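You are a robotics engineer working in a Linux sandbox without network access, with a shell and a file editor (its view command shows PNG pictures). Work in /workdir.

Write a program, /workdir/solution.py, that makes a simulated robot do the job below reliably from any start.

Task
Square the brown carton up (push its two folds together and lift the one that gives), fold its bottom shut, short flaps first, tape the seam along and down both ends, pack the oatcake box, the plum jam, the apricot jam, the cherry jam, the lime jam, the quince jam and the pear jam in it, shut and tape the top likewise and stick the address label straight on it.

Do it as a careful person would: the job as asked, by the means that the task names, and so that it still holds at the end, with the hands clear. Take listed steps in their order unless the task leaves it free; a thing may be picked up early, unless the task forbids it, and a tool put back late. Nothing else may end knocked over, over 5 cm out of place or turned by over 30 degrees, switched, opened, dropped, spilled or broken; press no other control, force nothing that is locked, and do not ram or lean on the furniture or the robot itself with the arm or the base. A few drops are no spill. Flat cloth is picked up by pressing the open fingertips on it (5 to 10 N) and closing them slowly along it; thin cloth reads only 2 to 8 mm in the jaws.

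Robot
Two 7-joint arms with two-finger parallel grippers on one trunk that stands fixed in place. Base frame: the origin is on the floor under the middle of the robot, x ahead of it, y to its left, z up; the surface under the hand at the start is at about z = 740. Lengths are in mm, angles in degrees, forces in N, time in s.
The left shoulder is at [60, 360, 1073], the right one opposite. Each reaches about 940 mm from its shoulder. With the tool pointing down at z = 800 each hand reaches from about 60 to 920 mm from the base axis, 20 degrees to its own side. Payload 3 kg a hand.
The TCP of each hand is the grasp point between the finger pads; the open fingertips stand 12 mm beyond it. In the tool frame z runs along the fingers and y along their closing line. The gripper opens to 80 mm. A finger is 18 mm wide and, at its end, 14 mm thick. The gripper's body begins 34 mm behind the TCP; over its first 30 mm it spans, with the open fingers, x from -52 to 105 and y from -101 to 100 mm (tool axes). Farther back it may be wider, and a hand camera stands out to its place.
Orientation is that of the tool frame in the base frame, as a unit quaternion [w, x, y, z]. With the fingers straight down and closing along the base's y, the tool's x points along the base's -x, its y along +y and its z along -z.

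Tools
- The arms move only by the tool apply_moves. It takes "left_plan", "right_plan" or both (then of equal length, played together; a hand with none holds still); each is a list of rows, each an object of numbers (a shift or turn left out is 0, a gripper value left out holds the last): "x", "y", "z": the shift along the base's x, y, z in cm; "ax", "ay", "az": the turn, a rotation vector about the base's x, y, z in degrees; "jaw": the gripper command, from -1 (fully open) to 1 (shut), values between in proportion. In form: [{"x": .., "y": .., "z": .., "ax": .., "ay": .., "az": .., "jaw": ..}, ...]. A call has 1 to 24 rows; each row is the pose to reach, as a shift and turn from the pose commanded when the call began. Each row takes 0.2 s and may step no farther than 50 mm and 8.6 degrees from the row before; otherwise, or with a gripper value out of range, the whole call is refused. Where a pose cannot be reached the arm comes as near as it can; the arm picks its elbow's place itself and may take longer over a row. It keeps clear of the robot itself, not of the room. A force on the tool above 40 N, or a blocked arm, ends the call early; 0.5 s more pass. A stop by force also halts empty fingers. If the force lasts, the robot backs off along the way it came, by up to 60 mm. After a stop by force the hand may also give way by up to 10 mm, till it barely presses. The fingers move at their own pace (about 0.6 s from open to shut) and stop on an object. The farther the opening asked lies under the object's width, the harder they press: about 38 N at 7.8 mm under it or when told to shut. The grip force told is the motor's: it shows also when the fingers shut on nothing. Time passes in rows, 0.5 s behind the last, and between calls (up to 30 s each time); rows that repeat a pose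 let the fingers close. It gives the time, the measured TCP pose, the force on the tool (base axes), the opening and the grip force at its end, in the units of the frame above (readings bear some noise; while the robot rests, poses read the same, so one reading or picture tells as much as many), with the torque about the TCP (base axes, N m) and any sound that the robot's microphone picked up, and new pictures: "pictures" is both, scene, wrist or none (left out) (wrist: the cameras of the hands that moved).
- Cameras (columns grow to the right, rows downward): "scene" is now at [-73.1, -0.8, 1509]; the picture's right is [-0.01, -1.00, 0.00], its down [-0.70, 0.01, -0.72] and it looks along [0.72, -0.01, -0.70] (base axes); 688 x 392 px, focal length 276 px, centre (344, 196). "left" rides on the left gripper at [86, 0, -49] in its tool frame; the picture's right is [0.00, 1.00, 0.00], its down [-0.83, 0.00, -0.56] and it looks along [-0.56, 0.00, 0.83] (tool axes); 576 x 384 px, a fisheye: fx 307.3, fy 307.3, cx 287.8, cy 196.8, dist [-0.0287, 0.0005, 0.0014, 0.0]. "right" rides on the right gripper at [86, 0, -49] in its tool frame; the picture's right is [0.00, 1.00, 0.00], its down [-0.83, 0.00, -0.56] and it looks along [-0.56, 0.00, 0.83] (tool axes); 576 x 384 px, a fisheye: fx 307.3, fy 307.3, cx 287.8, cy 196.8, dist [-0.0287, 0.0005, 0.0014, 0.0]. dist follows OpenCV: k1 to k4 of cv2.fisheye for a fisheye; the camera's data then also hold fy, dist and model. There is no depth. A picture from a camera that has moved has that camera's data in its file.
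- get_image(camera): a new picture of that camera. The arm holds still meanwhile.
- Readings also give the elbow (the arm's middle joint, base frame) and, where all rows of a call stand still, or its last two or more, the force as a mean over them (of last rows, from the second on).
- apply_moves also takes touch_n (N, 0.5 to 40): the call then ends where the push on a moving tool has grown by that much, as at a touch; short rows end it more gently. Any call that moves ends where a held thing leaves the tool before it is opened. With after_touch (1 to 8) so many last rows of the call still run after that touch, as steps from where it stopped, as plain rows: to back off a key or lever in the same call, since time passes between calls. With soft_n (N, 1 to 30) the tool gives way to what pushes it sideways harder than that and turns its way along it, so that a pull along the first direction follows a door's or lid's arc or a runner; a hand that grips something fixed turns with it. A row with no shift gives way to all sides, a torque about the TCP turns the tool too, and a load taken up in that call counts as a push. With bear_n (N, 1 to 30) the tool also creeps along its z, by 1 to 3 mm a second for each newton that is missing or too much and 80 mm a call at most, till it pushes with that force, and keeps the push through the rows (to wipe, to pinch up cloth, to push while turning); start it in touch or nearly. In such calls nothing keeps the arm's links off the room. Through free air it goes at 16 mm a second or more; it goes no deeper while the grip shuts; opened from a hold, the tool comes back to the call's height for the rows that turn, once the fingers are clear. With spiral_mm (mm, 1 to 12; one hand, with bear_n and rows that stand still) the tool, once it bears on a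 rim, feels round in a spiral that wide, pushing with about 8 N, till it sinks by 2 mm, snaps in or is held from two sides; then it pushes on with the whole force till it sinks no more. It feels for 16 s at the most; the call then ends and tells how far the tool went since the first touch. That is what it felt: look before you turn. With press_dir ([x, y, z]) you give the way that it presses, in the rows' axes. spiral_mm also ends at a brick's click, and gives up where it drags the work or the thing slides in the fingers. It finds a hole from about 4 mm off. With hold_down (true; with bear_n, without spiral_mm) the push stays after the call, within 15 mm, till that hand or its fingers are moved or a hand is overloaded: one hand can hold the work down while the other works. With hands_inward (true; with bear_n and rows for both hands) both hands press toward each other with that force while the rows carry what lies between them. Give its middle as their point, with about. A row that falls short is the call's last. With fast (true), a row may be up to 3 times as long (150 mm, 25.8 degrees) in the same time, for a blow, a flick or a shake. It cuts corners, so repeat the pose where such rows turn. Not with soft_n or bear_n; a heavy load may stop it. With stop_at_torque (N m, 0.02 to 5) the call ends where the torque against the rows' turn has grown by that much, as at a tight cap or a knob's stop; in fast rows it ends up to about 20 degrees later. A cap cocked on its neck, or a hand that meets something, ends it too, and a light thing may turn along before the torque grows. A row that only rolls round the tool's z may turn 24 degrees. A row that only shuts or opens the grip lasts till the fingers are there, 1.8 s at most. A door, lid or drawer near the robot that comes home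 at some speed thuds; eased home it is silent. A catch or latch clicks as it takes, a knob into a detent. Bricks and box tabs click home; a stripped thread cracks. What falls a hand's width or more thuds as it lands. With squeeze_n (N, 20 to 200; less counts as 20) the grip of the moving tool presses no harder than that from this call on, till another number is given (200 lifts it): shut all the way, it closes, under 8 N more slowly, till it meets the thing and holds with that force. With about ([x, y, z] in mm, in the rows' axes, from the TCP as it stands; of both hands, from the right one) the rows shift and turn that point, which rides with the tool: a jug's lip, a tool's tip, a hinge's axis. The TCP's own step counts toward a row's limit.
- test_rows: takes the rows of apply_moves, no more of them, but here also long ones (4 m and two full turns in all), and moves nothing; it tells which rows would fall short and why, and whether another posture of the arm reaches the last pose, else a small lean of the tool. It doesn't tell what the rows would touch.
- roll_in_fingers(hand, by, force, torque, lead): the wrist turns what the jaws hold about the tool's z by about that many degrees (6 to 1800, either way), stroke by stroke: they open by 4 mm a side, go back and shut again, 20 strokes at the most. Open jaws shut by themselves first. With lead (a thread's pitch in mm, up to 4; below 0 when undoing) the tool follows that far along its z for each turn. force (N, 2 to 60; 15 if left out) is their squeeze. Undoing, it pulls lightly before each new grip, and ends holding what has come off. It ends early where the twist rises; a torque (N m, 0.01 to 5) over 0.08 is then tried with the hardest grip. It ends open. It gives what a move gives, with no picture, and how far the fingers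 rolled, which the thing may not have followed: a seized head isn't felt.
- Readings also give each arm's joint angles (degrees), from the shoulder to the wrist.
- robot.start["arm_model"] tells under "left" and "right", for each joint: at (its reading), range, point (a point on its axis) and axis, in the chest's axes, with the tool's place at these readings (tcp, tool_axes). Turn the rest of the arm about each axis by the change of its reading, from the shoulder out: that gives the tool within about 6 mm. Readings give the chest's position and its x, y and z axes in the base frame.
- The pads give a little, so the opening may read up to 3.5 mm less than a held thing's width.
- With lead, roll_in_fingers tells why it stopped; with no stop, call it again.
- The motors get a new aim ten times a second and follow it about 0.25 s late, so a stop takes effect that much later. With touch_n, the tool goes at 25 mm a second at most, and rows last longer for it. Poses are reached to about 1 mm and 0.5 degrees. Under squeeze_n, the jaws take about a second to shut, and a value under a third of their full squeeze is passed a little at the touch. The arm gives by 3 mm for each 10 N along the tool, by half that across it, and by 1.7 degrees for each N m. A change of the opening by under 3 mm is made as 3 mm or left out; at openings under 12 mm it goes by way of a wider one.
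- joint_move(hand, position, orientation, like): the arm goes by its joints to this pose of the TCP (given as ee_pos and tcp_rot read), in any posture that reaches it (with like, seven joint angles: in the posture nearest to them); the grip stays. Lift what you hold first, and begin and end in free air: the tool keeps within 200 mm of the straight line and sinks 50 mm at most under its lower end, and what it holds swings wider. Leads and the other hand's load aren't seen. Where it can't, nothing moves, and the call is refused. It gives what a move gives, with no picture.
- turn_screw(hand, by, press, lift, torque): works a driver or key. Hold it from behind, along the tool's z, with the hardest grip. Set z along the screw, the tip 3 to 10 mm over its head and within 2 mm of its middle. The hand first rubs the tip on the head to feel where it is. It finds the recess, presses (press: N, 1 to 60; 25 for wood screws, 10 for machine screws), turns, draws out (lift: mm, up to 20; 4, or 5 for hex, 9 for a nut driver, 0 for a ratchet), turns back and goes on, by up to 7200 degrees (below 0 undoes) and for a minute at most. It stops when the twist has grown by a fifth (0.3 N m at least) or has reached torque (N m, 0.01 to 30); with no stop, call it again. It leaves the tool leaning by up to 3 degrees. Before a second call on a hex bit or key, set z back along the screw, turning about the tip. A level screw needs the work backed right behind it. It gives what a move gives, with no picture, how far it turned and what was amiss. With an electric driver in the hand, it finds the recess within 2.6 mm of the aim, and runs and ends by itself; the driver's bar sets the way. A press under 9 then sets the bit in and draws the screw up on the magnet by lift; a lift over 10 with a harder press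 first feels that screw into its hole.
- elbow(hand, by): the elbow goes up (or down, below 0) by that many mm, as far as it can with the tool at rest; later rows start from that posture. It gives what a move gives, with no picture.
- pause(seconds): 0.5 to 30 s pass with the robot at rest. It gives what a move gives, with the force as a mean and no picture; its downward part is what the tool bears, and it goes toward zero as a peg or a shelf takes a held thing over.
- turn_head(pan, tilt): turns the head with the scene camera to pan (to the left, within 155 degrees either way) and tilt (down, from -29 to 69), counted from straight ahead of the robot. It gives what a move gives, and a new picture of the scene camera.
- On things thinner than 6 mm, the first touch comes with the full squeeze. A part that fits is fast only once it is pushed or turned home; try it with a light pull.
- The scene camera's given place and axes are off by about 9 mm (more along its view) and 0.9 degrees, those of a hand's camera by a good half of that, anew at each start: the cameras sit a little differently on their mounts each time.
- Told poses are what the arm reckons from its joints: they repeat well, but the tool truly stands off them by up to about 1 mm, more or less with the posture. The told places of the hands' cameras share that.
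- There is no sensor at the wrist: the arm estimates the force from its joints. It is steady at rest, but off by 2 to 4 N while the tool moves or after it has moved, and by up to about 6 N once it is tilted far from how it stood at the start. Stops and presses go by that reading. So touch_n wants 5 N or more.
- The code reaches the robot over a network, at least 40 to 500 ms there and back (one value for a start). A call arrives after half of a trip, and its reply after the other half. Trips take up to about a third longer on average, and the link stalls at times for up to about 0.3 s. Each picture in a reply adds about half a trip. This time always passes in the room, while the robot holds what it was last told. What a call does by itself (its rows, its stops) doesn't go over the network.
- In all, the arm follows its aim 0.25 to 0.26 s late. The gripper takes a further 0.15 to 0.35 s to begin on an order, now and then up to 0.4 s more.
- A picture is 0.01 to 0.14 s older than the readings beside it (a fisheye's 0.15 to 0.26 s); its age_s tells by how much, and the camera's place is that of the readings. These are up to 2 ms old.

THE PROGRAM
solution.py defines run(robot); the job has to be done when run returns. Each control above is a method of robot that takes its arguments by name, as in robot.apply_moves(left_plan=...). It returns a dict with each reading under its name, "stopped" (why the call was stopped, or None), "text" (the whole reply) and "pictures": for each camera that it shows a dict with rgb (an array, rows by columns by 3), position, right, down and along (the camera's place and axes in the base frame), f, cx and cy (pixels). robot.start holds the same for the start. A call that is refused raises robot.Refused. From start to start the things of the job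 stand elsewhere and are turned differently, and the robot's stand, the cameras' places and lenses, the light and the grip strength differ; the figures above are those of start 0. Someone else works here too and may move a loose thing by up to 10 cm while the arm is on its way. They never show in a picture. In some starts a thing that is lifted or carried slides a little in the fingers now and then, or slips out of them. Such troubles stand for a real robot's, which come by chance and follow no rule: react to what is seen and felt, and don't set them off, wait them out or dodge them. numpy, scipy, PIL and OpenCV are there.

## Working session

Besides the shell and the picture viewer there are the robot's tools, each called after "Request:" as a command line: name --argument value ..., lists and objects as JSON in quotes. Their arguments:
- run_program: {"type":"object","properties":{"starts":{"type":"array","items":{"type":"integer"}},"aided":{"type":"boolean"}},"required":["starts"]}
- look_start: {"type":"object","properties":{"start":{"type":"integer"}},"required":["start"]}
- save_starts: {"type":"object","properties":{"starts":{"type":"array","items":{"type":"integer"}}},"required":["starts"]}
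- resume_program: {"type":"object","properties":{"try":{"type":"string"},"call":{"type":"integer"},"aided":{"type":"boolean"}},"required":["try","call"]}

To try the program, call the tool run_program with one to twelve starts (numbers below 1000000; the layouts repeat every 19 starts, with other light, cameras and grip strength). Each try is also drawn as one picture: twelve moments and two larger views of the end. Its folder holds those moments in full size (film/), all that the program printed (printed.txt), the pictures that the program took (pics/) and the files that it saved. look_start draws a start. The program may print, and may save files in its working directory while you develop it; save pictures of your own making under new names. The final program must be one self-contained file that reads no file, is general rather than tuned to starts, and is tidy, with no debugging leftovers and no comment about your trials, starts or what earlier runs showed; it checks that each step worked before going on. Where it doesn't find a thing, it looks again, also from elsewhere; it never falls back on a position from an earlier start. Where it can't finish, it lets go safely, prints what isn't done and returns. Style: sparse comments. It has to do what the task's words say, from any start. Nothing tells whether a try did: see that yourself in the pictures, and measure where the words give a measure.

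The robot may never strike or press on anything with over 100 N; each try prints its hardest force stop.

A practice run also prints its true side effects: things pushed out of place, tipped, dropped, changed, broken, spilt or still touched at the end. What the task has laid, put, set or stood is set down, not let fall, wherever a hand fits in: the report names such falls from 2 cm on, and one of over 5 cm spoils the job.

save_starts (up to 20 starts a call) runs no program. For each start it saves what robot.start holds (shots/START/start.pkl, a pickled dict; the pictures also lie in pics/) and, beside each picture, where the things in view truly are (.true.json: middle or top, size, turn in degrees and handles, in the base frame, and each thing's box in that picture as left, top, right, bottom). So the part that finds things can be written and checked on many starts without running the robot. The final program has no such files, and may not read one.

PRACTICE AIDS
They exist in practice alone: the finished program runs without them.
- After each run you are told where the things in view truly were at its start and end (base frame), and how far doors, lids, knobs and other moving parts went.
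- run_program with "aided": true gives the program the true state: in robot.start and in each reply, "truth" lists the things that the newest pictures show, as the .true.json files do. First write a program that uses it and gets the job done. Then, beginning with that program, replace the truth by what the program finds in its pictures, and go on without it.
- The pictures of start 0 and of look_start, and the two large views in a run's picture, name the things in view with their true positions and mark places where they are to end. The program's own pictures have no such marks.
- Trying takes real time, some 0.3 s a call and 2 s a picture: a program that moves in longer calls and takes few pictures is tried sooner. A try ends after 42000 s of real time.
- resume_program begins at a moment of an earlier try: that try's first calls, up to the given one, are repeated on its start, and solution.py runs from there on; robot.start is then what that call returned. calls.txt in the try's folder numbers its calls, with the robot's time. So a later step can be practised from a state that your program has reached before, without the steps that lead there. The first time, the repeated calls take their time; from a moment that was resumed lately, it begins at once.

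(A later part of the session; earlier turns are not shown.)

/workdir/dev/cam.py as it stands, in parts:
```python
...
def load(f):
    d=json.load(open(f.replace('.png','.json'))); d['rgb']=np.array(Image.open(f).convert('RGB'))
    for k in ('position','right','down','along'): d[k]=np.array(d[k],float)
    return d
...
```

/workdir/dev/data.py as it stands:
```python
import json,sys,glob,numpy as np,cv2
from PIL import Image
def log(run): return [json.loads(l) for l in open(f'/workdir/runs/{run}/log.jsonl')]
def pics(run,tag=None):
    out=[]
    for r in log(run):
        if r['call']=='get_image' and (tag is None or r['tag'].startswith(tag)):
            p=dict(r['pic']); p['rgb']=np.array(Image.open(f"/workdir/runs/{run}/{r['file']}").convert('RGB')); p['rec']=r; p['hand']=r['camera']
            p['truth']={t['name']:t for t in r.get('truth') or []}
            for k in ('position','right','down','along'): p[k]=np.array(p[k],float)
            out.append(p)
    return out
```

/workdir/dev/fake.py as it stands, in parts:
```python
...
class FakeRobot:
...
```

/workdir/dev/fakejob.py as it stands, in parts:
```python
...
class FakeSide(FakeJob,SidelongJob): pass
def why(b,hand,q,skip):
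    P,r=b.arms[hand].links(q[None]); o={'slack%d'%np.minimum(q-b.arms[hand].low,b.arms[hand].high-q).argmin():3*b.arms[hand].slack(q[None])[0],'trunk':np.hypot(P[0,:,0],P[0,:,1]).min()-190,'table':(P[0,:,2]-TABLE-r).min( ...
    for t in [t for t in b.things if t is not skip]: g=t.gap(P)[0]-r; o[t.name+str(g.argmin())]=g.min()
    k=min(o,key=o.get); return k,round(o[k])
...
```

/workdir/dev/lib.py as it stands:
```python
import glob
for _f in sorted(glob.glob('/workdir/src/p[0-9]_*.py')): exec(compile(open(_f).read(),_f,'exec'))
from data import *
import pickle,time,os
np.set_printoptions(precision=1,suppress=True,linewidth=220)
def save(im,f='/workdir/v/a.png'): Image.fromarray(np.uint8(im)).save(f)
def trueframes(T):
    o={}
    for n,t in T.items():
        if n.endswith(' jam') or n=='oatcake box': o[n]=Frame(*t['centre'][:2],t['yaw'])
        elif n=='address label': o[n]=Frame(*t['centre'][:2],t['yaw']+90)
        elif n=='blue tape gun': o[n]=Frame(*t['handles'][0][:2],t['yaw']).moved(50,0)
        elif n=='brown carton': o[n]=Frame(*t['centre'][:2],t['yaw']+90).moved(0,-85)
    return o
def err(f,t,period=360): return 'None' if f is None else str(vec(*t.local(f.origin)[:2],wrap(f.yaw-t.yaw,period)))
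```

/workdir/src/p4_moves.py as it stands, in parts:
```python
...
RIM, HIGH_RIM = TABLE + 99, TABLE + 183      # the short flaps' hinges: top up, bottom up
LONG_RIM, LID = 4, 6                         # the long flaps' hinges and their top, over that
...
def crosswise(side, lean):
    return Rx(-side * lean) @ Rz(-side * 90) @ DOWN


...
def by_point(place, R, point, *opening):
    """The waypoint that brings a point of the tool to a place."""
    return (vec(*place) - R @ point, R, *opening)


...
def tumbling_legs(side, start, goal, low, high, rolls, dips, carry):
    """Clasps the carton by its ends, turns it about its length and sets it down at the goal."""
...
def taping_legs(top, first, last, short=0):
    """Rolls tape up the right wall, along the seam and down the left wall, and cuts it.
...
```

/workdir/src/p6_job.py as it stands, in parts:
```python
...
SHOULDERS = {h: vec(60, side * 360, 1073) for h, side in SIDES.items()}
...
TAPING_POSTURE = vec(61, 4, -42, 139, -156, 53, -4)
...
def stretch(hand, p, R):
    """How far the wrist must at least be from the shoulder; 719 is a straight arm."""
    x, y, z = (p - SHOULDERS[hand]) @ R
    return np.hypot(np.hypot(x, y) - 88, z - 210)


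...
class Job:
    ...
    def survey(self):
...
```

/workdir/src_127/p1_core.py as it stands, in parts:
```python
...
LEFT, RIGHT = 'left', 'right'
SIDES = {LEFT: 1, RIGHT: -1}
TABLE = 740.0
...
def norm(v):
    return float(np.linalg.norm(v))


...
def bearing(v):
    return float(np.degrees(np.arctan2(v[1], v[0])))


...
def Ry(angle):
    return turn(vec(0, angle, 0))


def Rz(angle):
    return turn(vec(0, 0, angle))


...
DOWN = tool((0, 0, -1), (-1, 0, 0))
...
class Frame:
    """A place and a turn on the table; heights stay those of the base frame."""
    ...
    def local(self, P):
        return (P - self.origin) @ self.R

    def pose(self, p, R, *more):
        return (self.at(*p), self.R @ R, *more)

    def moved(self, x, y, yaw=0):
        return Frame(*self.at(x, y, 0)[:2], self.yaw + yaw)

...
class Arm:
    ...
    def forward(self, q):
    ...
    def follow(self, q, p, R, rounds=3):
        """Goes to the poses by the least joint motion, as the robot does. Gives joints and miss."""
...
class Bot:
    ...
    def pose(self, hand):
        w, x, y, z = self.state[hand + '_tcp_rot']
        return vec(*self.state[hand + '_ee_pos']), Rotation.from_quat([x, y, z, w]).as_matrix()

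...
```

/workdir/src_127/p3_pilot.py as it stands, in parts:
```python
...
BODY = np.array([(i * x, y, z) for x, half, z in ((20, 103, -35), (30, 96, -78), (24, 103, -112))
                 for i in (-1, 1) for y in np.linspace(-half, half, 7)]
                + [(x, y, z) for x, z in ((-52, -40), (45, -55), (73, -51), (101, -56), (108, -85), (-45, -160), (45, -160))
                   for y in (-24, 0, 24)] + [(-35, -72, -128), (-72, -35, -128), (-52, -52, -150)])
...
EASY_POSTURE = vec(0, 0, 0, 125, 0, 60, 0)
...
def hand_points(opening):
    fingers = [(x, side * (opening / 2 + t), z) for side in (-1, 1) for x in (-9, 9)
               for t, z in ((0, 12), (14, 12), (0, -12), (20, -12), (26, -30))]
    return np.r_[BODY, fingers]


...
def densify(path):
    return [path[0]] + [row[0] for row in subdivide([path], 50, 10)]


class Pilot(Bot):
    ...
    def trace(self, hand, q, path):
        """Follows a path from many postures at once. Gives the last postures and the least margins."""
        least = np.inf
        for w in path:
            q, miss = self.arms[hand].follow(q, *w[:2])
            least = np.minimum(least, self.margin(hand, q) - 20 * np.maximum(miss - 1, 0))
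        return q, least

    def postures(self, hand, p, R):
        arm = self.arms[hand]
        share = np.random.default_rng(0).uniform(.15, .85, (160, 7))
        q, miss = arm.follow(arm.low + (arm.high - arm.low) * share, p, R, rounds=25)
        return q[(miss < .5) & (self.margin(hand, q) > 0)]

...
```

```bash
cd /workdir/dev; cat > t114.py <<'E'
from fake import *
import lib
r=FakeRobot(5); job=FakeSide(r); r.job=job; job.n=5; job.survey(); b=job.bot
b.things=[]
T=b.table; l0=T.local(SHOULDERS[RIGHT])[1]
def ev(a):
    pitch,flip,x,l,yaw=a
    lib.GUN_HOLD=Ry(pitch)@Rz(flip)@DOWN
    f=T.moved(x,l0+l,yaw-46); o=[]
    for rim in HIGH_RIM,RIM:
        path=[f.pose(*w) for w in sum(taping_legs(rim+LID,36,-66)[:-1],[])]
        st=max(stretch(RIGHT,*w[:2]) for w in path)
        Q=b.postures(RIGHT,*path[0][:2])
        if not len(Q) or st>720: o.append(f'st{st:.0f} n{len(Q)}'); continue
        M=b.trace(RIGHT,Q,densify(path))[1]; q=Q[M.argmax()]; w=[]
        for i,x in enumerate(densify(path)):
            q,miss=b.arms[RIGHT].follow(q[None],*x[:2]); q=q[0]; w.append((why(b,RIGHT,q,None)[::-1],i,round(miss[0])))
        o.append(f'st{st:.0f} {M.max():.0f} {Q[M.argmax()].round()} {min(w)} miss{max(x[2] for x in w)} end{q.round()}')
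    return a,o
from multiprocessing import Pool
with Pool(2) as p:
    for a,o in p.imap(ev,list(product((-14,-22),(0,180),(68,),(60,-10,-80),(34,42,50)))): print(a,*o,sep='\n     ',flush=True)
E
OMP_NUM_THREADS=1 python3 t114.py
```

```text
(-14, 0, 68, 60, 34)
     st711 -38 [ -29.   98.  111.  106. -143.   53. -124.] ((-38, 'trunk'), 34, 0) miss0 end[  47.   76.   65.   55. -148.   71. -127.]
     st719 -1127 [ -34.   68.   87.  104. -146.   32.  -89.] ((-128, 'trunk'), 39, 51) miss51 end[  71.   97.   79.    6. -164.   52. -133.]
(-14, 0, 68, 60, 42)
     st664 12 [ -23.   49.   71.   86. -121.    7.  -96.] ((12, 'trunk'), 34, 0) miss0 end[  39.   65.   59.   74. -143.   67. -119.]
     st674 -44 [ -15.   45.   59.   84. -164.    4.  -46.] ((0, 'slack1'), 7, 1) miss3 end[  40.   73.   58.   72. -151.   68. -115.]
(-14, 0, 68, 60, 50)
     st617 12 [ -21.   64.   78.   82.  -98.    9. -136.] ((12, 'slack1'), 6, 0) miss0 end[  30.   62.   64.   89. -148.   64. -116.]
     st630 -74 [ -13.   60.   62.   74. -128.   -4.  -96.] ((0, 'slack5'), 6, 5) miss5 end[  29.   75.   66.   88. -160.   68. -116.]
(-14, 0, 68, -10, 34)
     st679 -8 [ -16.   32.   49.   82. -146.   -2.  -50.] ((-8, 'wall'), 6, 0) miss0 end[  40.   63.   52.   69. -137.   66. -118.]
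     st688 -188 [ -28.   47.   67.   91. -154.   11.  -60.] ((-9, 'wall'), 5, 0) miss10 end[  37.   77.   61.   67. -152.   70. -118.]
(-14, 0, 68, -10, 42)
     st632 -7 [ -30.   82.   97.   88. -118.   26. -135.] ((-7, 'wall'), 6, 0) miss0 end[  24.   71.   72.   86. -154.   69. -123.]
     st644 -8 [ -31.   83.   89.   88. -129.   19. -124.] ((-8, 'wall'), 5, 0) miss1 end[  26.   78.   68.   84. -161.   70. -118.]
(-14, 0, 68, -10, 50)
     st637 -170 [ 56.  32. -36.  81. 109.  32.  89.] ((-170, 'trunk'), 24, 0) miss0 end[114.  81. -74.  66. 160. -11.  51.]
     st647 -237 [ 69.  45. -56.  86. 129.  43.  83.] ((-173, 'trunk'), 38, 0) miss5 end[114.  95. -76.  65. 151. -10.  73.]
(-14, 0, 68, -80, 34)
     st652 -60 [ -13.   38.   43.   69. -153.  -10.  -46.] ((-60, 'wall'), 6, 0) miss0 end[  36.   54.   43.   77. -133.   59. -111.]
     st663 -72 [ -24.   49.   60.   79. -161.    1.  -52.] ((-72, 'wall'), 6, 0) miss0 end[  30.   70.   55.   76. -149.   66. -112.]
(-14, 0, 68, -80, 42)
     st625 -30 [ -29.   66.   78.   80.  -88.    8. -147.] ((-30, 'wall'), 4, 0) miss0 end[  19.   58.   62.   91. -148.   61. -114.]
     st635 -341 [ 70.  49. -64.  89. 134.  44.  86.] ((-163, 'trunk'), 28, 0) miss12 end[ 98.  89. -60.  52. 129. -22.  79.]
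(-14, 0, 68, -80, 50)
     st669 -155 [-112.  -82.   78.   80.  154.   70.  118.] ((-155, 'trunk'), 23, 0) miss0 end[-62. -83. 101.  81. 160.   2.  55.]
     st679 -647 [ -24.   79.   80.   77.  -69.    6. -179.] ((-156, 'trunk'), 26, 3) miss33 end[ 116.   93.  -80.  102.    2.  -27. -137.]
(-14, 180, 68, 60, 34)
     st711 -38 [ -29.   97.  110.  106. -143.   52.   57.] ((-38, 'trunk'), 33, 0) miss0 end[  47.   76.   65.   55. -148.   71.   53.]
     st719 -1250 [ -28.   45.   71.  100. -150.   20.  119.] ((-129, 'trunk'), 38, 57) miss57 end[  71.   97.   79.    6. -164.   52.   47.]
(-14, 180, 68, 60, 42)
     st664 11 [ -26.   55.   77.   88. -121.   12.   77.] ((11, 'wall'), 9, 0) miss0 end[  38.   67.   62.   75. -145.   68.   60.]
     st674 -44 [ -20.   50.   66.   86. -153.    7.  116.] ((0, 'slack1'), 7, 1) miss3 end[  41.   73.   58.   72. -151.   68.   65.]
(-14, 180, 68, 60, 50)
     st617 2 [   9.   43.   24.   58. -122.  -22.  110.] ((2, 'slack5'), 6, 1) miss1 end[  32.   58.   60.   88. -145.   62.   67.]
     st630 -75 [ -18.   66.   70.   79. -121.    1.   68.] ((0, 'slack4'), 37, 0) miss5 end[  29.   76.   68.   88. -161.   68.   63.]
(-14, 180, 68, -10, 34)
     st679 -8 [ -21.   35.   56.   85. -137.    1.  116.] ((-8, 'wall'), 6, 0) miss0 end[  40.   63.   52.   69. -137.   66.   62.]
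     st688 -188 [ -34.   60.   78.   95. -145.   18.   97.] ((-9, 'wall'), 4, 0) miss10 end[  37.   77.   61.   67. -152.   70.   62.]
(-14, 180, 68, -10, 42)
     st632 -7 [ -26.   99.  111.   91. -127.   39.   34.] ((-7, 'wall'), 6, 0) miss0 end[  24.   71.   72.   86. -154.   69.   57.]
     st644 -8 [ -31.   93.   96.   90. -130.   25.   47.] ((-7, 'wall'), 5, 0) miss1 end[  26.   78.   68.   84. -161.   70.   62.]
(-14, 180, 68, -10, 50)
     st637 -170 [-18.  51.  65.  88. -20.  -5. -19.] ((-170, 'trunk'), 27, 0) miss2 end[110.  67. -51.  86.  63. -24. -49.]
     st647 -237 [ 70.  46. -58.  86. 130.  44. -96.] ((-173, 'trunk'), 37, 0) miss5 end[ 114.   95.  -76.   65.  151.  -10. -107.]
(-14, 180, 68, -80, 34)
     st652 -61 [ -33.   99.  111.   93. -131.   41.   40.] ((-61, 'wall'), 6, 0) miss0 end[  23.   71.   69.   79. -151.   69.   57.]
     st663 -72 [ -28.   53.   64.   81. -150.    3.  111.] ((-72, 'wall'), 6, 0) miss0 end[  30.   70.   55.   76. -149.   66.   68.]
(-14, 180, 68, -80, 42)
     st625 -30 [-29.  65.  77.  80. -87.   7.  33.] ((-30, 'wall'), 4, 0) miss0 end[  19.   58.   62.   91. -147.   61.   66.]
     st635 -341 [  45.   33.  -26.   85.  122.   29. -108.] ((-164, 'trunk'), 39, 0) miss13 end[  98.   88.  -60.   52.  129.  -22. -101.]
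(-14, 180, 68, -80, 50)
     st669 -166 [-113.  -60.  100.   77.  133.   59.  -76.] ((-166, 'trunk'), 22, 0) miss1 end[ -62.  -84.  101.   81.  159.    2. -123.]
     st679 -633 [-16.  55.  65.  80.  49.   0. -91.] ((-156, 'trunk'), 25, 3) miss32 end[116.  93. -80. 102.   2. -27.  42.]
(-22, 0, 68, 60, 34)
     st729 n90
     st736 n94
(-22, 0, 68, 60, 42)
     st678 0 [ -23.   98.  114.   96. -126.   52. -142.] ((0, 'slack1'), 1, 0) miss0 end[  39.   72.   69.   71. -142.   75. -128.]
     st686 0 [ -27.   98.  103.   98. -130.   43. -136.] ((0, 'slack1'), 1, 0) miss0 end[  41.   78.   66.   69. -148.   74. -123.]
(-22, 0, 68, 60, 50)
     st628 10 [ -22.   66.   84.   84.  -85.   20. -151.] ((10, 'slack1'), 6, 0) miss0 end[  36.   56.   57.   85. -133.   64. -118.]
     st639 -163 [ -11.   49.   52.   90.  -59.   -6. -156.] ((-163, 'trunk'), 23, 0) miss0 end[ 121.   86.  -75.   87.    7.    1. -148.]
(-22, 0, 68, -10, 34)
     st694 -12 [ -30.   99.  114.  100. -129.   55. -138.] ((-12, 'wall'), 10, 0) miss0 end[  38.   73.   68.   64. -142.   76. -129.]
     st702 -16 [ -37.   79.   91.   99. -126.   33. -119.] ((-16, 'wall'), 6, 0) miss0 end[  40.   79.   63.   62. -145.   74. -123.]
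(-22, 0, 68, -10, 42)
     st644 4 [ -28.   55.   75.   88.  -81.   12. -143.] ((4, 'wall'), 6, 0) miss0 end[  38.   54.   48.   80. -127.   62. -116.]
     st654 3 [ -26.   60.   70.   87. -101.    8. -127.] ((3, 'slack1'), 6, 0) miss0 end[  34.   68.   57.   80. -141.   69. -116.]
(-22, 0, 68, -10, 50)
     st645 10 [ -23.   66.   81.   80.  -68.   18. -168.] ((10, 'slack1'), 6, 0) miss0 end[  33.   45.   47.   93. -130.   55. -110.]
     st653 -163 [ -19.   59.   64.   86.  -52.    2. -175.] ((-163, 'trunk'), 25, 0) miss0 end[ 119.   84.  -74.   96.    0.   -9. -145.]
(-22, 0, 68, -80, 34)
     st665 -48 [ -33.   49.   70.   89.  -83.    9. -133.] ((-48, 'wall'), 5, 0) miss1 end[  35.   58.   49.   73. -126.   64. -119.]
     st674 -53 [ -36.   70.   81.   91. -113.   19. -124.] ((-53, 'wall'), 5, 0) miss0 end[  29.   75.   63.   73. -146.   72. -120.]
(-22, 0, 68, -80, 42)
     st632 -25 [ -29.   61.   77.   82.  -69.   15. -161.] ((-25, 'wall'), 5, 0) miss2 end[  34.   46.   41.   87. -125.   55. -111.]
     st640 -157 [ -30.   70.   77.   83.  -88.   12. -151.] ((-157, 'trunk'), 25, 0) miss0 end[ 112.   85.  -74.   90.    5.   -3. -148.]
(-22, 0, 68, -80, 50)
     st679 -53 [ -22.   85.  102.   71.  -84.   35. -177.] ((-53, 'wall'), 6, 0) miss0 end[  20.   45.   54.   99. -136.   53. -110.]
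     st686 -162 [ 68.  67. -81.  79. 134.  63. 105.] ((-162, 'trunk'), 37, 0) miss0 end[117.  92. -72.  81. 120.  -3. 102.]
(-22, 180, 68, 60, 34)
     st729 n85
     st736 n74
(-22, 180, 68, 60, 42)
     st678 0 [ -22.   99.  114.   96. -126.   53.   37.] ((0, 'slack1'), 1, 0) miss0 end[  39.   72.   69.   71. -142.   75.   52.]
     st686 0 [ -27.   99.  104.   98. -130.   43.   43.] ((0, 'slack1'), 0, 0) miss0 end[  41.   78.   66.   69. -148.   74.   57.]
(-22, 180, 68, 60, 50)
     st628 0 [ -17.   99.  115.   86. -116.   48.   23.] ((0, 'slack1'), 1, 0) miss0 end[  34.   60.   62.   86. -137.   67.   60.]
     st639 -148 [ -9.  46.  51.  93. -40.  -8.   9.] ((-148, 'trunk'), 23, 0) miss1 end[121.  86. -75.  87.   7.   1.  32.]
(-22, 180, 68, -10, 34)
     st694 -12 [ -30.   99.  114.  100. -129.   55.   42.] ((-12, 'wall'), 10, 0) miss0 end[  38.   73.   68.   64. -142.   76.   51.]
     st702 -17 [ -35.   99.  104.  102. -134.   46.   48.] ((-17, 'wall'), 6, 0) miss0 end[  40.   79.   63.   62. -145.   74.   57.]
(-22, 180, 68, -10, 42)
     st644 3 [-29.  60.  80.  87. -87.  17.  38.] ((3, 'wall'), 6, 0) miss0 end[  35.   57.   55.   81. -131.   66.   61.]
     st654 0 [ -29.   99.  104.   93. -122.   39.   34.] ((0, 'slack1'), 0, 0) miss0 end[  33.   69.   58.   80. -143.   70.   64.]
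(-22, 180, 68, -10, 50)
     st645 7 [-24.  67.  83.  80. -70.  19.  13.] ((7, 'slack1'), 6, 0) miss0 end[  31.   47.   50.   93. -131.   56.   69.]
     st653 -167 [-23.  70.  75.  83. -76.  11.  17.] ((-167, 'trunk'), 25, 0) miss1 end[119.  84. -74.  96.   0.  -9.  35.]
(-22, 180, 68, -80, 34)
     st665 -51 [ -31.   99.  115.   93. -124.   51.   33.] ((-51, 'wall'), 6, 0) miss0 end[  27.   69.   68.   75. -141.   73.   54.]
     st674 -95 [ -22.   45.   50.   85. -106.   -3.   77.] ((-95, 'wall'), 6, 0) miss0 end[  31.   72.   58.   73. -142.   70.   62.]
(-22, 180, 68, -80, 42)
     st632 -31 [-30.  67.  84.  82. -79.  20.  22.] ((-31, 'wall'), 5, 0) miss0 end[  26.   53.   55.   88. -133.   61.   64.]
     st640 -157 [-22.  51.  56.  90. -42.  -4.   5.] ((-157, 'trunk'), 27, 0) miss1 end[112.  85. -74.  90.   4.  -3.  32.]
(-22, 180, 68, -80, 50)
     st679 -53 [-21.  88. 106.  71. -88.  37.   3.] ((-53, 'wall'), 6, 0) miss0 end[  20.   45.   54.   99. -136.   53.   70.]
     st686 -157 [-21.  62.  67.  81. -30.   7. -20.] ((-157, 'trunk'), 31, 0) miss1 end[106.  71. -48.  91.  59. -24. -43.]
```

```bash
cd /workdir/dev; cat > t114.py <<'E'
from fake import *
import lib
r=FakeRobot(5); job=FakeSide(r); r.job=job; job.n=5; job.survey(); b=job.bot
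b.things=[]
T=b.table; l0=T.local(SHOULDERS[RIGHT])[1]
def ev(a):
    pitch,x,l,dl=a
    lib.GUN_HOLD=Ry(pitch)@DOWN
    f=T.moved(x,l0+l); yaw=bearing(f.origin-SHOULDERS[RIGHT])-dl; f=Frame(f.x,f.y,yaw); o=['yaw%.0f'%yaw]
    for rim in HIGH_RIM,RIM:
        path=[f.pose(*w) for w in sum(taping_legs(rim+LID,30,-66)[:-1],[])][1:]
        st=max(stretch(RIGHT,*w[:2]) for w in path)
        Q=b.postures(RIGHT,*path[0][:2])
        if not len(Q) or st>720: o.append(f'st{st:.0f} n{len(Q)}'); continue
        M=b.trace(RIGHT,Q,densify(path))[1]; q=Q[M.argmax()]; w=[]
        for i,x in enumerate(densify(path)):
            q,miss=b.arms[RIGHT].follow(q[None],*x[:2]); q=q[0]; w.append((why(b,RIGHT,q,None)[::-1],i,round(miss[0])))
        o.append(f'| st{st:.0f} {M.max():4.0f} ok{(M>-5).sum():2d}/{len(M)} {Q[M.argmax()].round().astype(int)} {min(w)[0][1]}@{min(w)[1]} m{max(x[2] for x in w)}')
    return a,o
from multiprocessing import Pool
with Pool(2) as p:
    for a,o in p.imap(ev,list(product((-20,12),(68,98,128),(20,100),(12,7,2,-3,-8)))): print(a,*o,flush=True)
E
OMP_NUM_THREADS=1 python3 t114.py
```

```text
(-20, 68, 20, 12) yaw35 | st695   -7 ok 0/98 [ -33   99  107  100 -128   43 -129] wall@3 m0 | st702   -7 ok 0/89 [ -36   77   84   96 -132   20 -103] wall@2 m0
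(-20, 68, 20, 7) yaw40 | st664    7 ok12/106 [ -30   63   77   89  -99   10 -123] wall@4 m0 | st673    6 ok16/107 [ -30   73   77   89 -119   11 -113] wall@4 m0
(-20, 68, 20, 2) yaw45 | st632   18 ok13/96 [ -26   65   76   86  -77    8 -146] trunk@31 m1 | st644   15 ok 7/100 [ -25   73   73   84  -96    5 -135] slack1@4 m0
(-20, 68, 20, -3) yaw50 | st624   25 ok15/84 [ -23   72   81   81  -67   13 -165] slack1@4 m3 | st632 -166 ok 0/77 [ -20   68   67   86  -51    0 -175] trunk@23 m1
(-20, 68, 20, -8) yaw55 | st652   11 ok15/81 [ -19   78   87   75  -60   20 -179] slack1@4 m3 | st658 -168 ok 0/79 [-112  -62  111   79  133   61  104] trunk@20 m0
(-20, 68, 100, 12) yaw41 | st700  -31 ok 0/94 [ -28   91  102   98 -124   37 -124] trunk@32 m0 | st708  -50 ok 0/91 [ -29   98   97   99 -134   34 -122] trunk@32 m0
(-20, 68, 100, 7) yaw46 | st669    4 ok 7/94 [ -25   78   91   90 -108   23 -130] trunk@32 m0 | st678    1 ok 7/91 [ -24   78   81   88 -118   14 -118] slack1@6 m0
(-20, 68, 100, 2) yaw51 | st638   12 ok 9/76 [ -21   75   85   84  -89   16 -145] trunk@32 m0 | st649   11 ok 8/88 [ -18   73   72   83  -94    5 -137] trunk@32 m1
(-20, 68, 100, -3) yaw56 | st630   13 ok12/65 [ -16   76   85   79  -73   17 -164] trunk@32 m0 | st637 -170 ok 0/68 [ -14   72   70   83  -59    3 -170] trunk@23 m1
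(-20, 68, 100, -8) yaw61 | st657   10 ok15/64 [ -12   79   88   73  -61   21 -180] slack1@4 m1 | st664 -165 ok 0/69 [ 56  46 -35  75 112  45  96] trunk@20 m0
(-20, 98, 20, 12) yaw35 st722 n100 st729 n94
(-20, 98, 20, 7) yaw40 | st690   12 ok 8/95 [ -27   81   92   84 -107   24 -133] slack1@4 m0 | st699    6 ok10/94 [ -24   75   76   82 -113   10 -119] trunk@32 m0
(-20, 98, 20, 2) yaw45 | st659   17 ok13/84 [ -22   77   86   78  -87   18 -149] slack1@4 m0 | st670    9 ok 8/72 [ -19   72   68   78  -83    3 -145] slack1@4 m3
(-20, 98, 20, -3) yaw50 | st652   15 ok17/72 [ -17   76   84   72  -68   18 -169] slack1@4 m0 | st659 -157 ok 0/78 [ -12   64   63   82  -10   -1 -209] trunk@36 m1
(-20, 98, 20, -8) yaw55 | st679    9 ok14/67 [ -12   80   88   64  -58   23 -185] slack1@4 m0 | st686 -239 ok 0/78 [ 61  61 -60  68 127  55 106] trunk@30 m5
(-20, 98, 100, 12) yaw41 st727 n98 st734 n91
(-20, 98, 100, 7) yaw46 | st696  -15 ok 0/87 [ -19   88   99   83 -112   30 -137] trunk@32 m0 | st704  -29 ok 0/88 [ -20   99   98   85 -123   29 -137] trunk@32 m0
(-20, 98, 100, 2) yaw51 | st665    3 ok 8/67 [ -15   82   92   76  -93   23 -150] slack1@4 m0 | st675  -11 ok 0/62 [ -15   83   81   76  -95   13 -146] trunk@32 m0
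(-20, 98, 100, -3) yaw56 | st657    6 ok10/63 [ -10   80   88   70  -73   21 -168] slack1@4 m0 | st664 -167 ok 0/63 [ -10   84   81   72  -74   13 -169] trunk@23 m0
(-20, 98, 100, -8) yaw61 | st684    5 ok12/63 [  -4   82   90   62  -60   25 -185] slack1@4 m0 | st691 -211 ok 0/70 [  -5   83   80   66  -51   15 -191] trunk@24 m5
(-20, 128, 20, 12) yaw35 st749 n98 st756 n96
(-20, 128, 20, 7) yaw40 | st717  -47 ok 0/73 [ -18   97  108   78 -118   37 -144] trunk@31 m0 st726 n97
(-20, 128, 20, 2) yaw45 | st686    9 ok 9/66 [ -15   80   87   69  -85   20 -155] slack1@4 m0 | st697  -24 ok 0/65 [ -14   80   76   70  -83   10 -153] trunk@32 m3
(-20, 128, 20, -3) yaw50 | st679    6 ok11/57 [  -9   80   86   62  -67   21 -175] trunk@32 m0 | st687 -163 ok 0/73 [ -10   97   99   63  -89   24 -172] trunk@36 m0
(-20, 128, 20, -8) yaw55 | st707    7 ok13/34 [  -2   82   90   50  -56   28 -191] slack1@4 m0 | st713 -240 ok 0/71 [  -4   81   77   57  -38   16 -201] trunk@28 m13
(-20, 128, 100, 12) yaw41 st754 n86 st761 n93
(-20, 128, 100, 7) yaw46 st722 n65 st731 n72
(-20, 128, 100, 2) yaw51 | st692  -17 ok 0/68 [  -8   88   99   67  -96   28 -157] trunk@32 m0 | st702 -179 ok 0/65 [  -8   82   78   68  -84   11 -154] trunk@36 m3
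(-20, 128, 100, -3) yaw56 | st685   -4 ok 9/50 [  -2   87   97   58  -79   27 -174] trunk@32 m0 | st692 -162 ok 0/67 [  -3   84   80   62  -64   14 -178] trunk@23 m0
(-20, 128, 100, -8) yaw61 | st712    3 ok10/21 [   6   84   94   46  -59   30 -192] slack1@5 m0 | st718 -300 ok 0/68 [   3   90   90   51  -58   23 -195] trunk@24 m16
(12, 68, 20, 12) yaw35 st663 n0 | st674    0 ok 6/12 [-29  51  67 106 164  47 -15] slack1@35 m0
(12, 68, 20, 7) yaw40 | st642 -767 ok 0/15 [-30  54  75  95 162  32 -17] slack1@19 m39 | st652    0 ok19/25 [-16  41  51 100 160  46   4] slack1@38 m0
(12, 68, 20, 2) yaw45 | st620 -996 ok 0/40 [ -1  31  35  91 156  38  23] slack1@19 m51 | st631    0 ok30/35 [-13  45  49  93 151  42  10] slack4@16 m0
(12, 68, 20, -3) yaw50 | st617 -1384 ok 0/55 [-18  93 104  66 161   1 -62] slack1@1 m70 | st627    0 ok41/55 [-10  49  48  86 142  38  18] slack4@20 m0
(12, 68, 20, -8) yaw55 | st640 -1256 ok 0/78 [ -9  50  56  75 128  26  30] slack1@24 m64 | st650    0 ok42/50 [ -7  53  48  79 131  35  26] slack4@21 m0
(12, 68, 100, 12) yaw41 st669 n0 | st680    0 ok 8/15 [-30  95  92 100 158  33 -59] slack1@1 m0
(12, 68, 100, 7) yaw46 | st647 -695 ok 0/15 [ -7  33  49  95 164  38   8] slack1@19 m36 | st658    0 ok19/24 [ -8  42  49  99 160  46   4] slack1@38 m0
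(12, 68, 100, 2) yaw51 | st626 -983 ok 0/37 [ 13  30  25  90 156  39  27] slack1@19 m50 | st636    0 ok31/35 [ -6  46  50  91 151  41   9] slack4@16 m0
(12, 68, 100, -3) yaw56 | st623 -1323 ok 0/56 [ 24  32  12  84 149  40  40] slack1@22 m67 | st633    0 ok40/50 [ -3  50  49  84 141  37  17] slack4@20 m0
(12, 68, 100, -8) yaw61 | st645 -1169 ok 0/72 [ -9  73  86  68 114   8  12] slack1@26 m59 | st656    0 ok43/54 [  0  54  49  77 130  34  26] slack4@22 m0
(12, 98, 20, 12) yaw35 st692 n0 | st702    0 ok 9/16 [-24  55  66  98 164  45 -17] slack1@36 m0
(12, 98, 20, 7) yaw40 | st670 -303 ok 0/17 [ -7  36  45  89 164  36   8] slack1@20 m16 | st680    0 ok19/24 [-10  45  48  92 160  43   3] slack1@39 m0
(12, 98, 20, 2) yaw45 | st649 -628 ok 0/35 [  8  35  26  83 156  35  26] slack1@21 m32 | st658    0 ok31/35 [ -7  49  47  85 151  39  11] slack4@17 m0
(12, 98, 20, -3) yaw50 | st645 -952 ok 0/56 [ 51  40 -30  79 158  45  58] slack1@23 m49 | st655    0 ok38/48 [ -4  53  46  77 140  35  19] slack4@20 m0
(12, 98, 20, -8) yaw55 | st668 -747 ok 0/52 [ -6  62  67  63 116  17  28] slack1@27 m38 | st678    0 ok44/52 [ -9  96 106  63  83   0  13] slack1@3 m0
(12, 98, 100, 12) yaw41 st697 n0 | st707    0 ok 8/14 [-25  95  93  93 157  31 -58] slack1@1 m0
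(12, 98, 100, 7) yaw46 | st676 -171 ok 0/13 [-20  75  87  82 163  23 -42] slack1@26 m10 | st686    0 ok20/25 [ -4  46  49  91 160  42   2] slack1@38 m0
(12, 98, 100, 2) yaw51 | st655 -505 ok 0/31 [ 24  34  13  82 158  37  32] slack1@26 m26 | st664    0 ok33/33 [ -1  50  47  83 151  38  10] slack4@17 m0
(12, 98, 100, -3) yaw56 | st651 -827 ok 0/75 [ -5  61  69  67 134  17  10] slack1@23 m42 | st660    0 ok38/52 [  2  54  47  75 139  34  19] slack4@20 m0
(12, 98, 100, -8) yaw61 | st673 -617 ok 0/55 [  1  63  68  60 113  16  30] slack1@27 m32 | st684    0 ok44/56 [ -2  95 105  61  80   0  16] slack1@3 m0
(12, 128, 20, 12) yaw35 st720 n0 st730 n14
(12, 128, 20, 7) yaw40 | st699    0 ok13/16 [ -9  47  54  79 162  30  -2] slack1@35 m0 | st708    0 ok22/24 [ -4  49  45  84 160  40   4] slack4@14 m0
(12, 128, 20, 2) yaw45 | st678    0 ok28/47 [ -1  48  45  71 151  27  14] slack1@31 m1 | st686    0 ok35/43 [ -1  53  44  75 150  35  12] slack4@16 m0
(12, 128, 20, -3) yaw50 | st674  -74 ok 0/59 [ 48  46 -28  68 158  40  60] slack1@26 m5 | st683    0 ok38/45 [  2  58  44  66 137  31  22] slack4@19 m0
(12, 128, 20, -8) yaw55 | st696  -18 ok 0/67 [ 0 81 96 50 70  1 41] slack1@13 m2 | st706    3 ok45/73 [-2 79 79 52 96 14 28] slack4@30 m0
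(12, 128, 100, 12) yaw41 st726 n0 st735 n11
(12, 128, 100, 7) yaw46 | st704    0 ok13/14 [ -1  47  51  77 162  30   0] slack1@36 m0 | st713    0 ok22/22 [  2  50  45  82 160  39   3] slack4@15 m0
(12, 128, 100, 2) yaw51 | st683    0 ok28/43 [ 36  39  -1  72 159  35  39] slack1@34 m1 | st692    0 ok34/41 [  5  54  45  73 149  34  12] slack4@17 m0
(12, 128, 100, -3) yaw56 | st679    0 ok37/63 [ 10  55  47  58 134  22  28] slack1@31 m1 | st688    0 ok41/50 [  8  59  45  63 136  30  22] slack4@19 m0
(12, 128, 100, -8) yaw61 | st702  -12 ok 0/63 [ 8 77 86 47 78  6 43] slack1@34 m2 | st711    1 ok45/56 [ 6 80 79 50 92 13 31] slack1@4 m0
```

```bash
cd /workdir/dev; cat > t116.py <<'E'
from fake import *
r=FakeRobot(5); job=FakeSide(r); r.job=job; job.n=5; job.survey(); b=job.bot
b.things=[]
T=b.table; l0=T.local(SHOULDERS[RIGHT])[1]
for x,l,yaw in ((68,20,43),(80,20,43),(68,20,40)):
  f=T.moved(x,l0+l,yaw-46)
  for dip,roll in product((25,40,50),(0,30,45,60,90)):
    o=[]
    for rim in HIGH_RIM,RIM:
        L=tumbling_legs(-1,f,f,rim-40,rim-40,(roll,roll),(dip,dip),rim-40); o+=['|',*['%.0f'%max(stretch(RIGHT,*w[:2]) for w in P) for P in L[:3]]]
        p,R,_=L[2][-1]; P=f.local(p+hand_points(72)@R.T); o+=['low%.0f'%(P[:,2].min()-TABLE),'in%.0f'%(P[:len(BODY),1].max()+122)]
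    print((x,l,yaw),dip,roll,*o)
E
OMP_NUM_THREADS=1 python3 t116.py
```

```text
(68, 20, 43) 25 0 | 752 750 744 low119 in-19 | 753 761 756 low35 in-19
(68, 20, 43) 25 30 | 703 704 698 low94 in-19 | 708 718 714 low10 in-19
(68, 20, 43) 25 45 | 683 687 682 low72 in-19 | 692 704 700 low-12 in-19
(68, 20, 43) 25 60 | 670 676 672 low55 in-19 | 681 696 692 low-29 in-19
(68, 20, 43) 25 90 | 664 675 671 low40 in-19 | 681 700 696 low-44 in-19
(68, 20, 43) 40 0 | 746 736 729 low138 in11 | 738 741 737 low54 in11
(68, 20, 43) 40 30 | 671 666 660 low106 in11 | 669 677 673 low22 in11
(68, 20, 43) 40 45 | 642 641 637 low82 in11 | 645 656 653 low-2 in11
(68, 20, 43) 40 60 | 620 626 622 low62 in11 | 630 645 642 low-22 in11
(68, 20, 43) 40 90 | 611 624 620 low40 in11 | 629 651 647 low-44 in11
(68, 20, 43) 50 0 | 742 726 720 low140 in31 | 730 729 725 low56 in31
(68, 20, 43) 50 30 | 652 644 639 low114 in31 | 646 653 650 low30 in31
(68, 20, 43) 50 45 | 617 615 611 low89 in31 | 619 630 627 low5 in31
(68, 20, 43) 50 60 | 593 598 595 low67 in31 | 602 618 615 low-17 in31
(68, 20, 43) 50 90 | 583 596 593 low40 in31 | 601 624 621 low-44 in31
(80, 20, 43) 25 0 | 763 761 755 low119 in-19 | 764 771 767 low35 in-19
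(80, 20, 43) 25 30 | 714 715 709 low94 in-19 | 718 729 725 low10 in-19
(80, 20, 43) 25 45 | 694 698 693 low72 in-19 | 702 715 711 low-12 in-19
(80, 20, 43) 25 60 | 681 687 683 low55 in-19 | 692 707 703 low-29 in-19
(80, 20, 43) 25 90 | 674 686 681 low40 in-19 | 691 710 706 low-44 in-19
(80, 20, 43) 40 0 | 757 747 740 low138 in11 | 749 752 748 low54 in11
(80, 20, 43) 40 30 | 682 677 672 low106 in11 | 680 688 684 low22 in11
(80, 20, 43) 40 45 | 652 652 648 low82 in11 | 656 667 664 low-2 in11
(80, 20, 43) 40 60 | 631 637 633 low62 in11 | 641 656 652 low-22 in11
(80, 20, 43) 40 90 | 622 635 631 low40 in11 | 640 661 657 low-44 in11
(80, 20, 43) 50 0 | 753 738 731 low140 in31 | 742 740 736 low56 in31
(80, 20, 43) 50 30 | 663 655 650 low114 in31 | 657 664 661 low30 in31
(80, 20, 43) 50 45 | 628 627 623 low89 in31 | 630 641 638 low5 in31
(80, 20, 43) 50 60 | 604 609 606 low67 in31 | 613 629 626 low-17 in31
(80, 20, 43) 50 90 | 594 607 604 low40 in31 | 612 634 631 low-44 in31
(68, 20, 40) 25 0 | 733 731 726 low119 in-19 | 734 743 739 low35 in-19
(68, 20, 40) 25 30 | 684 685 681 low94 in-19 | 689 701 697 low10 in-19
(68, 20, 40) 25 45 | 664 669 665 low72 in-19 | 673 687 683 low-12 in-19
(68, 20, 40) 25 60 | 651 658 655 low55 in-19 | 663 679 675 low-29 in-19
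(68, 20, 40) 25 90 | 645 657 654 low40 in-19 | 662 683 679 low-44 in-19
(68, 20, 40) 40 0 | 729 719 713 low138 in11 | 721 725 721 low54 in11
(68, 20, 40) 40 30 | 654 649 645 low106 in11 | 652 661 658 low22 in11
(68, 20, 40) 40 45 | 624 625 621 low82 in11 | 628 641 638 low-2 in11
(68, 20, 40) 40 60 | 603 610 607 low62 in11 | 614 630 627 low-22 in11
(68, 20, 40) 40 90 | 594 608 605 low40 in11 | 613 635 632 low-44 in11
(68, 20, 40) 50 0 | 726 711 705 low140 in31 | 714 714 711 low56 in31
(68, 20, 40) 50 30 | 636 628 624 low114 in31 | 630 639 636 low30 in31
(68, 20, 40) 50 45 | 601 600 597 low89 in31 | 603 616 614 low5 in31
(68, 20, 40) 50 60 | 577 584 582 low67 in31 | 588 604 602 low-17 in31
(68, 20, 40) 50 90 | 568 583 580 low40 in31 | 586 610 608 low-44 in31
```

```bash
cd /workdir/dev; cat >> fakejob.py <<'E'
def chain_of(arm,q,w=80):
    tcp,R,P,X=(a[0] for a in arm.forward(q[None])); bend=P[4]+384*X[4]*np.sign((P[3]-P[4])@X[4])
    segs=[(P[0],P[2],62),(P[2],P[3],62),(P[3],bend,62),(bend,P[4],52),(P[4]+45*X[5],P[4]-45*X[5],50),(P[4],tcp-210*R[:,2],48),(tcp-250*R[:,2],tcp-130*R[:,2],46)]
    B=np.concatenate([np.linspace(a,b,8) for a,b,_ in segs]+[tcp+hand_points(w)@R.T]); r=np.r_[np.repeat([s[2] for s in segs],8),np.zeros(len(hand_points(w)))]
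    return B,r
def arms_gap(arms,q,load=None):
    (A,ra),(B,rb)=(chain_of(arms[h],q[h]) for h in SIDES)
    if load is not None and len(load):
        tcp,R,_,_=arms[RIGHT].forward(q[RIGHT][None]); B=np.r_[B,tcp[0]+load@R[0].T]; rb=np.r_[rb,np.zeros(len(load))]
    D=np.linalg.norm(A[:,None]-B,axis=2)-ra[:,None]-rb; i,j=np.unravel_index(D.argmin(),D.shape)
    return D.min(),min(i//8,7),min(j//8,7)
E
cat > t117.py <<'E'
from fake import *
import lib
r=FakeRobot(5); job=FakeSide(r); r.job=job; job.n=5; job.survey(); b=job.bot
b.things=[]
T=b.table; l0=T.local(SHOULDERS[RIGHT])[1]
def ev(a):
    pitch,x,l,dl=a
    lib.GUN_HOLD=Ry(pitch)@DOWN
    f=T.moved(x,l0+l); yaw=bearing(f.origin-SHOULDERS[RIGHT])-dl; f=Frame(f.x,f.y,yaw); o=['yaw%.0f'%yaw]
    if x==0: f=Frame(700,-50,-6)
    for rim in HIGH_RIM,RIM:
        path=[f.pose(*w) for w in sum(taping_legs(rim+LID,30,-66)[:-1],[])][1:]
        Q=b.postures(RIGHT,*path[0][:2])
        M=b.trace(RIGHT,Q,densify(path))[1]; q=Q[M.argmax()] if x else b.arms[RIGHT].follow(TAPING_POSTURE[None],*path[0][:2],20)[0][0]; qs=[]
        for i,w in enumerate(densify(path)):
            q=b.arms[RIGHT].follow(q[None],*w[:2])[0][0]
            if f.local(w[0])[1]>220: qs.append(q)
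        o.append('\n   M%.0f'%M.max())
        for lean,side in (2,0),(15,0),(2,20),(15,20),(2,35):
            w=f.pose(*by_point((25,-45,rim+LID),Ry(-side)@crosswise(1,lean),(9,0,12)))
            QL=b.postures(LEFT,*w[:2]); QL=QL[abs(QL[:,4])<100]; QL=QL[np.argsort(np.linalg.norm(QL-EASY_POSTURE,axis=1))][:30]
            g=[min(arms_gap(b.arms,{LEFT:ql,RIGHT:qr}) for qr in qs[::3]) for ql in QL]; k=max(range(len(g)),key=lambda i:g[i])
            o.append('\n      %d,%d: easy %.0f(%d,%d) best %.0f(%d,%d) %s'%(lean,side,*g[0],*g[k],QL[k].round()))
    return a,o
from multiprocessing import Pool
with Pool(2) as p:
    for a,o in p.imap(ev,[(7,0,0,0),(-20,68,20,3),(-20,90,-10,3),(-20,90,-40,3)]): print(a,*o,flush=True)
E
OMP_NUM_THREADS=1 python3 t117.py
```

```text
multiprocessing.pool.RemoteTraceback: 
"""
Traceback (most recent call last):
  File "/workdir/dev/t117.py", line 22, in ev
    g=[min(arms_gap(b.arms,{LEFT:ql,RIGHT:qr}) for qr in qs[::3]) for ql in QL]; k=max(range(len(g)),key=lambda i:g[i])
                                                                                   ~~~^^^^^^^^^^^^^^^^^^^^^^^^^^^^^^^^^
ValueError: max() iterable argument is empty
"""

The above exception was the direct cause of the following exception:

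Traceback (most recent call last):
  File "/workdir/dev/t117.py", line 27, in <module>
    for a,o in p.imap(ev,[(7,0,0,0),(-20,68,20,3),(-20,90,-10,3),(-20,90,-40,3)]): print(a,*o,flush=True)
               ~~~~~~^^^^^^^^^^^^^^^^^^^^^^^^^^^^^^^^^^^^^^^^^^^^^^^^^^^^^^^^^^^^
ValueError: max() iterable argument is empty
```

```bash
cd /workdir/dev; sed -i 's/    if x==0: f=Frame(700,-50,-6)/    b.half_width=600 if x else 2000\n    if x==0: f=Frame(660,-30,-6)/; s/            g=\[min(arms_gap/            if not len(QL): o.append("\\n      none %.0f"%stretch(LEFT,*w[:2])); continue\n            g=[min(arms_gap/' t117.py; OMP_NUM_THREADS=1 python3 t117.py
```

```text
(7, 0, 0, 0) yaw46 
   M19 
      2,0: easy -13(3,3) best -13(3,3) [ 27.  48.  14.  67.  -9.  65. -56.] 
      15,0: easy -17(3,4) best -12(3,3) [ 20.  44.  17.  77.   2.  54. -64.] 
      2,20: easy -33(3,3) best -28(3,3) [  8.  44.  37.  87. -48.  45. -32.] 
      15,20: easy -41(3,3) best -40(3,3) [ 14.  38.  25.  96. -21.  26. -51.] 
      2,35: easy -49(3,3) best -43(3,3) [ 12.  39.  30.  95. -68.  32. -12.] 
   M22 
      2,0: easy -0(3,3) best 4(3,3) [ 20.  56.  24.  68. -21.  59. -51.] 
      15,0: easy 3(3,3) best 3(3,3) [ 14.  53.  27.  78. -10.  47. -60.] 
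      2,20: easy -19(3,3) best -15(3,3) [ 12.  50.  30.  87. -51.  38. -28.] 
      15,20: easy -30(3,3) best -26(3,3) [ 11.  48.  26.  94. -35.  21. -42.] 
      2,35: easy -38(3,3) best -27(3,3) [ 18.  46.  20.  92. -74.  26.  -4.]
(-20, 68, 20, 3) yaw44 
   M17 
      2,0: easy -4(0,6) best -3(0,6) [-22.  23.  40. 115. -19.  47. -17.] 
      15,0: easy -1(0,6) best -1(0,6) [  1.  14.  14. 125.   9.  29. -38.] 
      2,20: easy -2(0,6) best -2(0,6) [-10.  18.  30. 121. -42.  40.   4.] 
      15,20: easy -1(0,6) best -1(0,6) [ 13.  13.   2. 130. -34.  17.  -3.] 
      2,35: easy -2(0,6) best -2(0,6) [-12.  19.  36. 122. -66.  46.  24.] 
   M21 
      2,0: easy 30(0,6) best 30(0,6) [  5.  27.  11. 117.  -7.  35. -25.] 
      15,0: easy 13(3,7) best 29(3,7) [ 12.  24.   4. 125.  18.  19. -47.] 
      2,20: easy 30(0,6) best 30(0,6) [ 21.  25.  -4. 122. -35.  26.   3.] 
      15,20: easy 6(3,7) best 21(3,7) [ 43.  26. -26. 131.  -5.   3. -21.] 
      2,35: easy 30(0,6) best 30(0,6) [ 21.  25.  -1. 121. -66.  33.  31.]
(-20, 90, -10, 3) yaw42 
   M13 
      2,0: easy 24(0,6) best 24(0,6) [ 31.  24. -17. 107.  11.  49. -39.] 
      15,0: easy 10(3,7) best 20(3,7) [ 16.  19.  -1. 116.  16.  33. -45.] 
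      2,20: easy 18(3,4) best 26(0,6) [  1.  21.  18. 114. -37.  39.  -3.] 
      15,20: easy -4(3,7) best -4(3,7) [ 13.  18.   2. 123. -29.  18. -10.] 
      2,35: easy 8(3,4) best 18(3,4) [ -0.  22.  22. 116. -63.  43.  19.] 
   M11 
      2,0: easy 51(3,7) best 59(0,6) [ 19.  32.  -4. 108.   5.  39. -35.] 
      15,0: easy 12(3,7) best 24(3,7) [  8.  29.   7. 117.  13.  23. -45.] 
      2,20: easy 49(3,4) best 49(3,4) [ 21.  29.  -4. 114. -32.  28.  -3.] 
      15,20: easy 8(3,7) best 15(3,7) [ 34.  29. -18. 124. -10.   6. -21.] 
      2,35: easy 43(3,4) best 52(3,7) [  6.  31.  14. 114. -71.  38.  28.]
(-20, 90, -40, 3) yaw40 
   M-6 
      2,0: easy 32(3,4) best 32(3,4) [  7.  28.  11. 100.  -5.  51. -30.] 
      15,0: easy 9(3,7) best 14(3,7) [ 13.  23.   4. 110.  12.  35. -44.] 
      2,20: easy 8(3,4) best 20(3,7) [ -4.  27.  26. 107. -42.  43.  -2.] 
      15,20: easy -10(3,7) best -9(3,7) [  8.  22.   9. 117. -32.  20.  -9.] 
      2,35: easy -3(3,4) best 8(3,4) [  1.  26.  23. 110. -63.  44.  17.] 
   M-6 
      2,0: easy 48(3,7) best 58(3,7) [ 19.  35.  -3. 101.   4.  42. -35.] 
      15,0: easy 9(3,7) best 22(3,7) [ 10.  32.   7. 111.  12.  26. -45.] 
      2,20: easy 42(3,4) best 45(3,4) [ 15.  33.   4. 108. -36.  31.  -2.] 
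      15,20: easy 7(3,7) best 10(3,4) [ 31.  32. -14. 118. -12.   8. -20.] 
      2,35: easy 33(3,4) best 43(3,4) [  8.  34.  14. 108. -70.  39.  25.]
```

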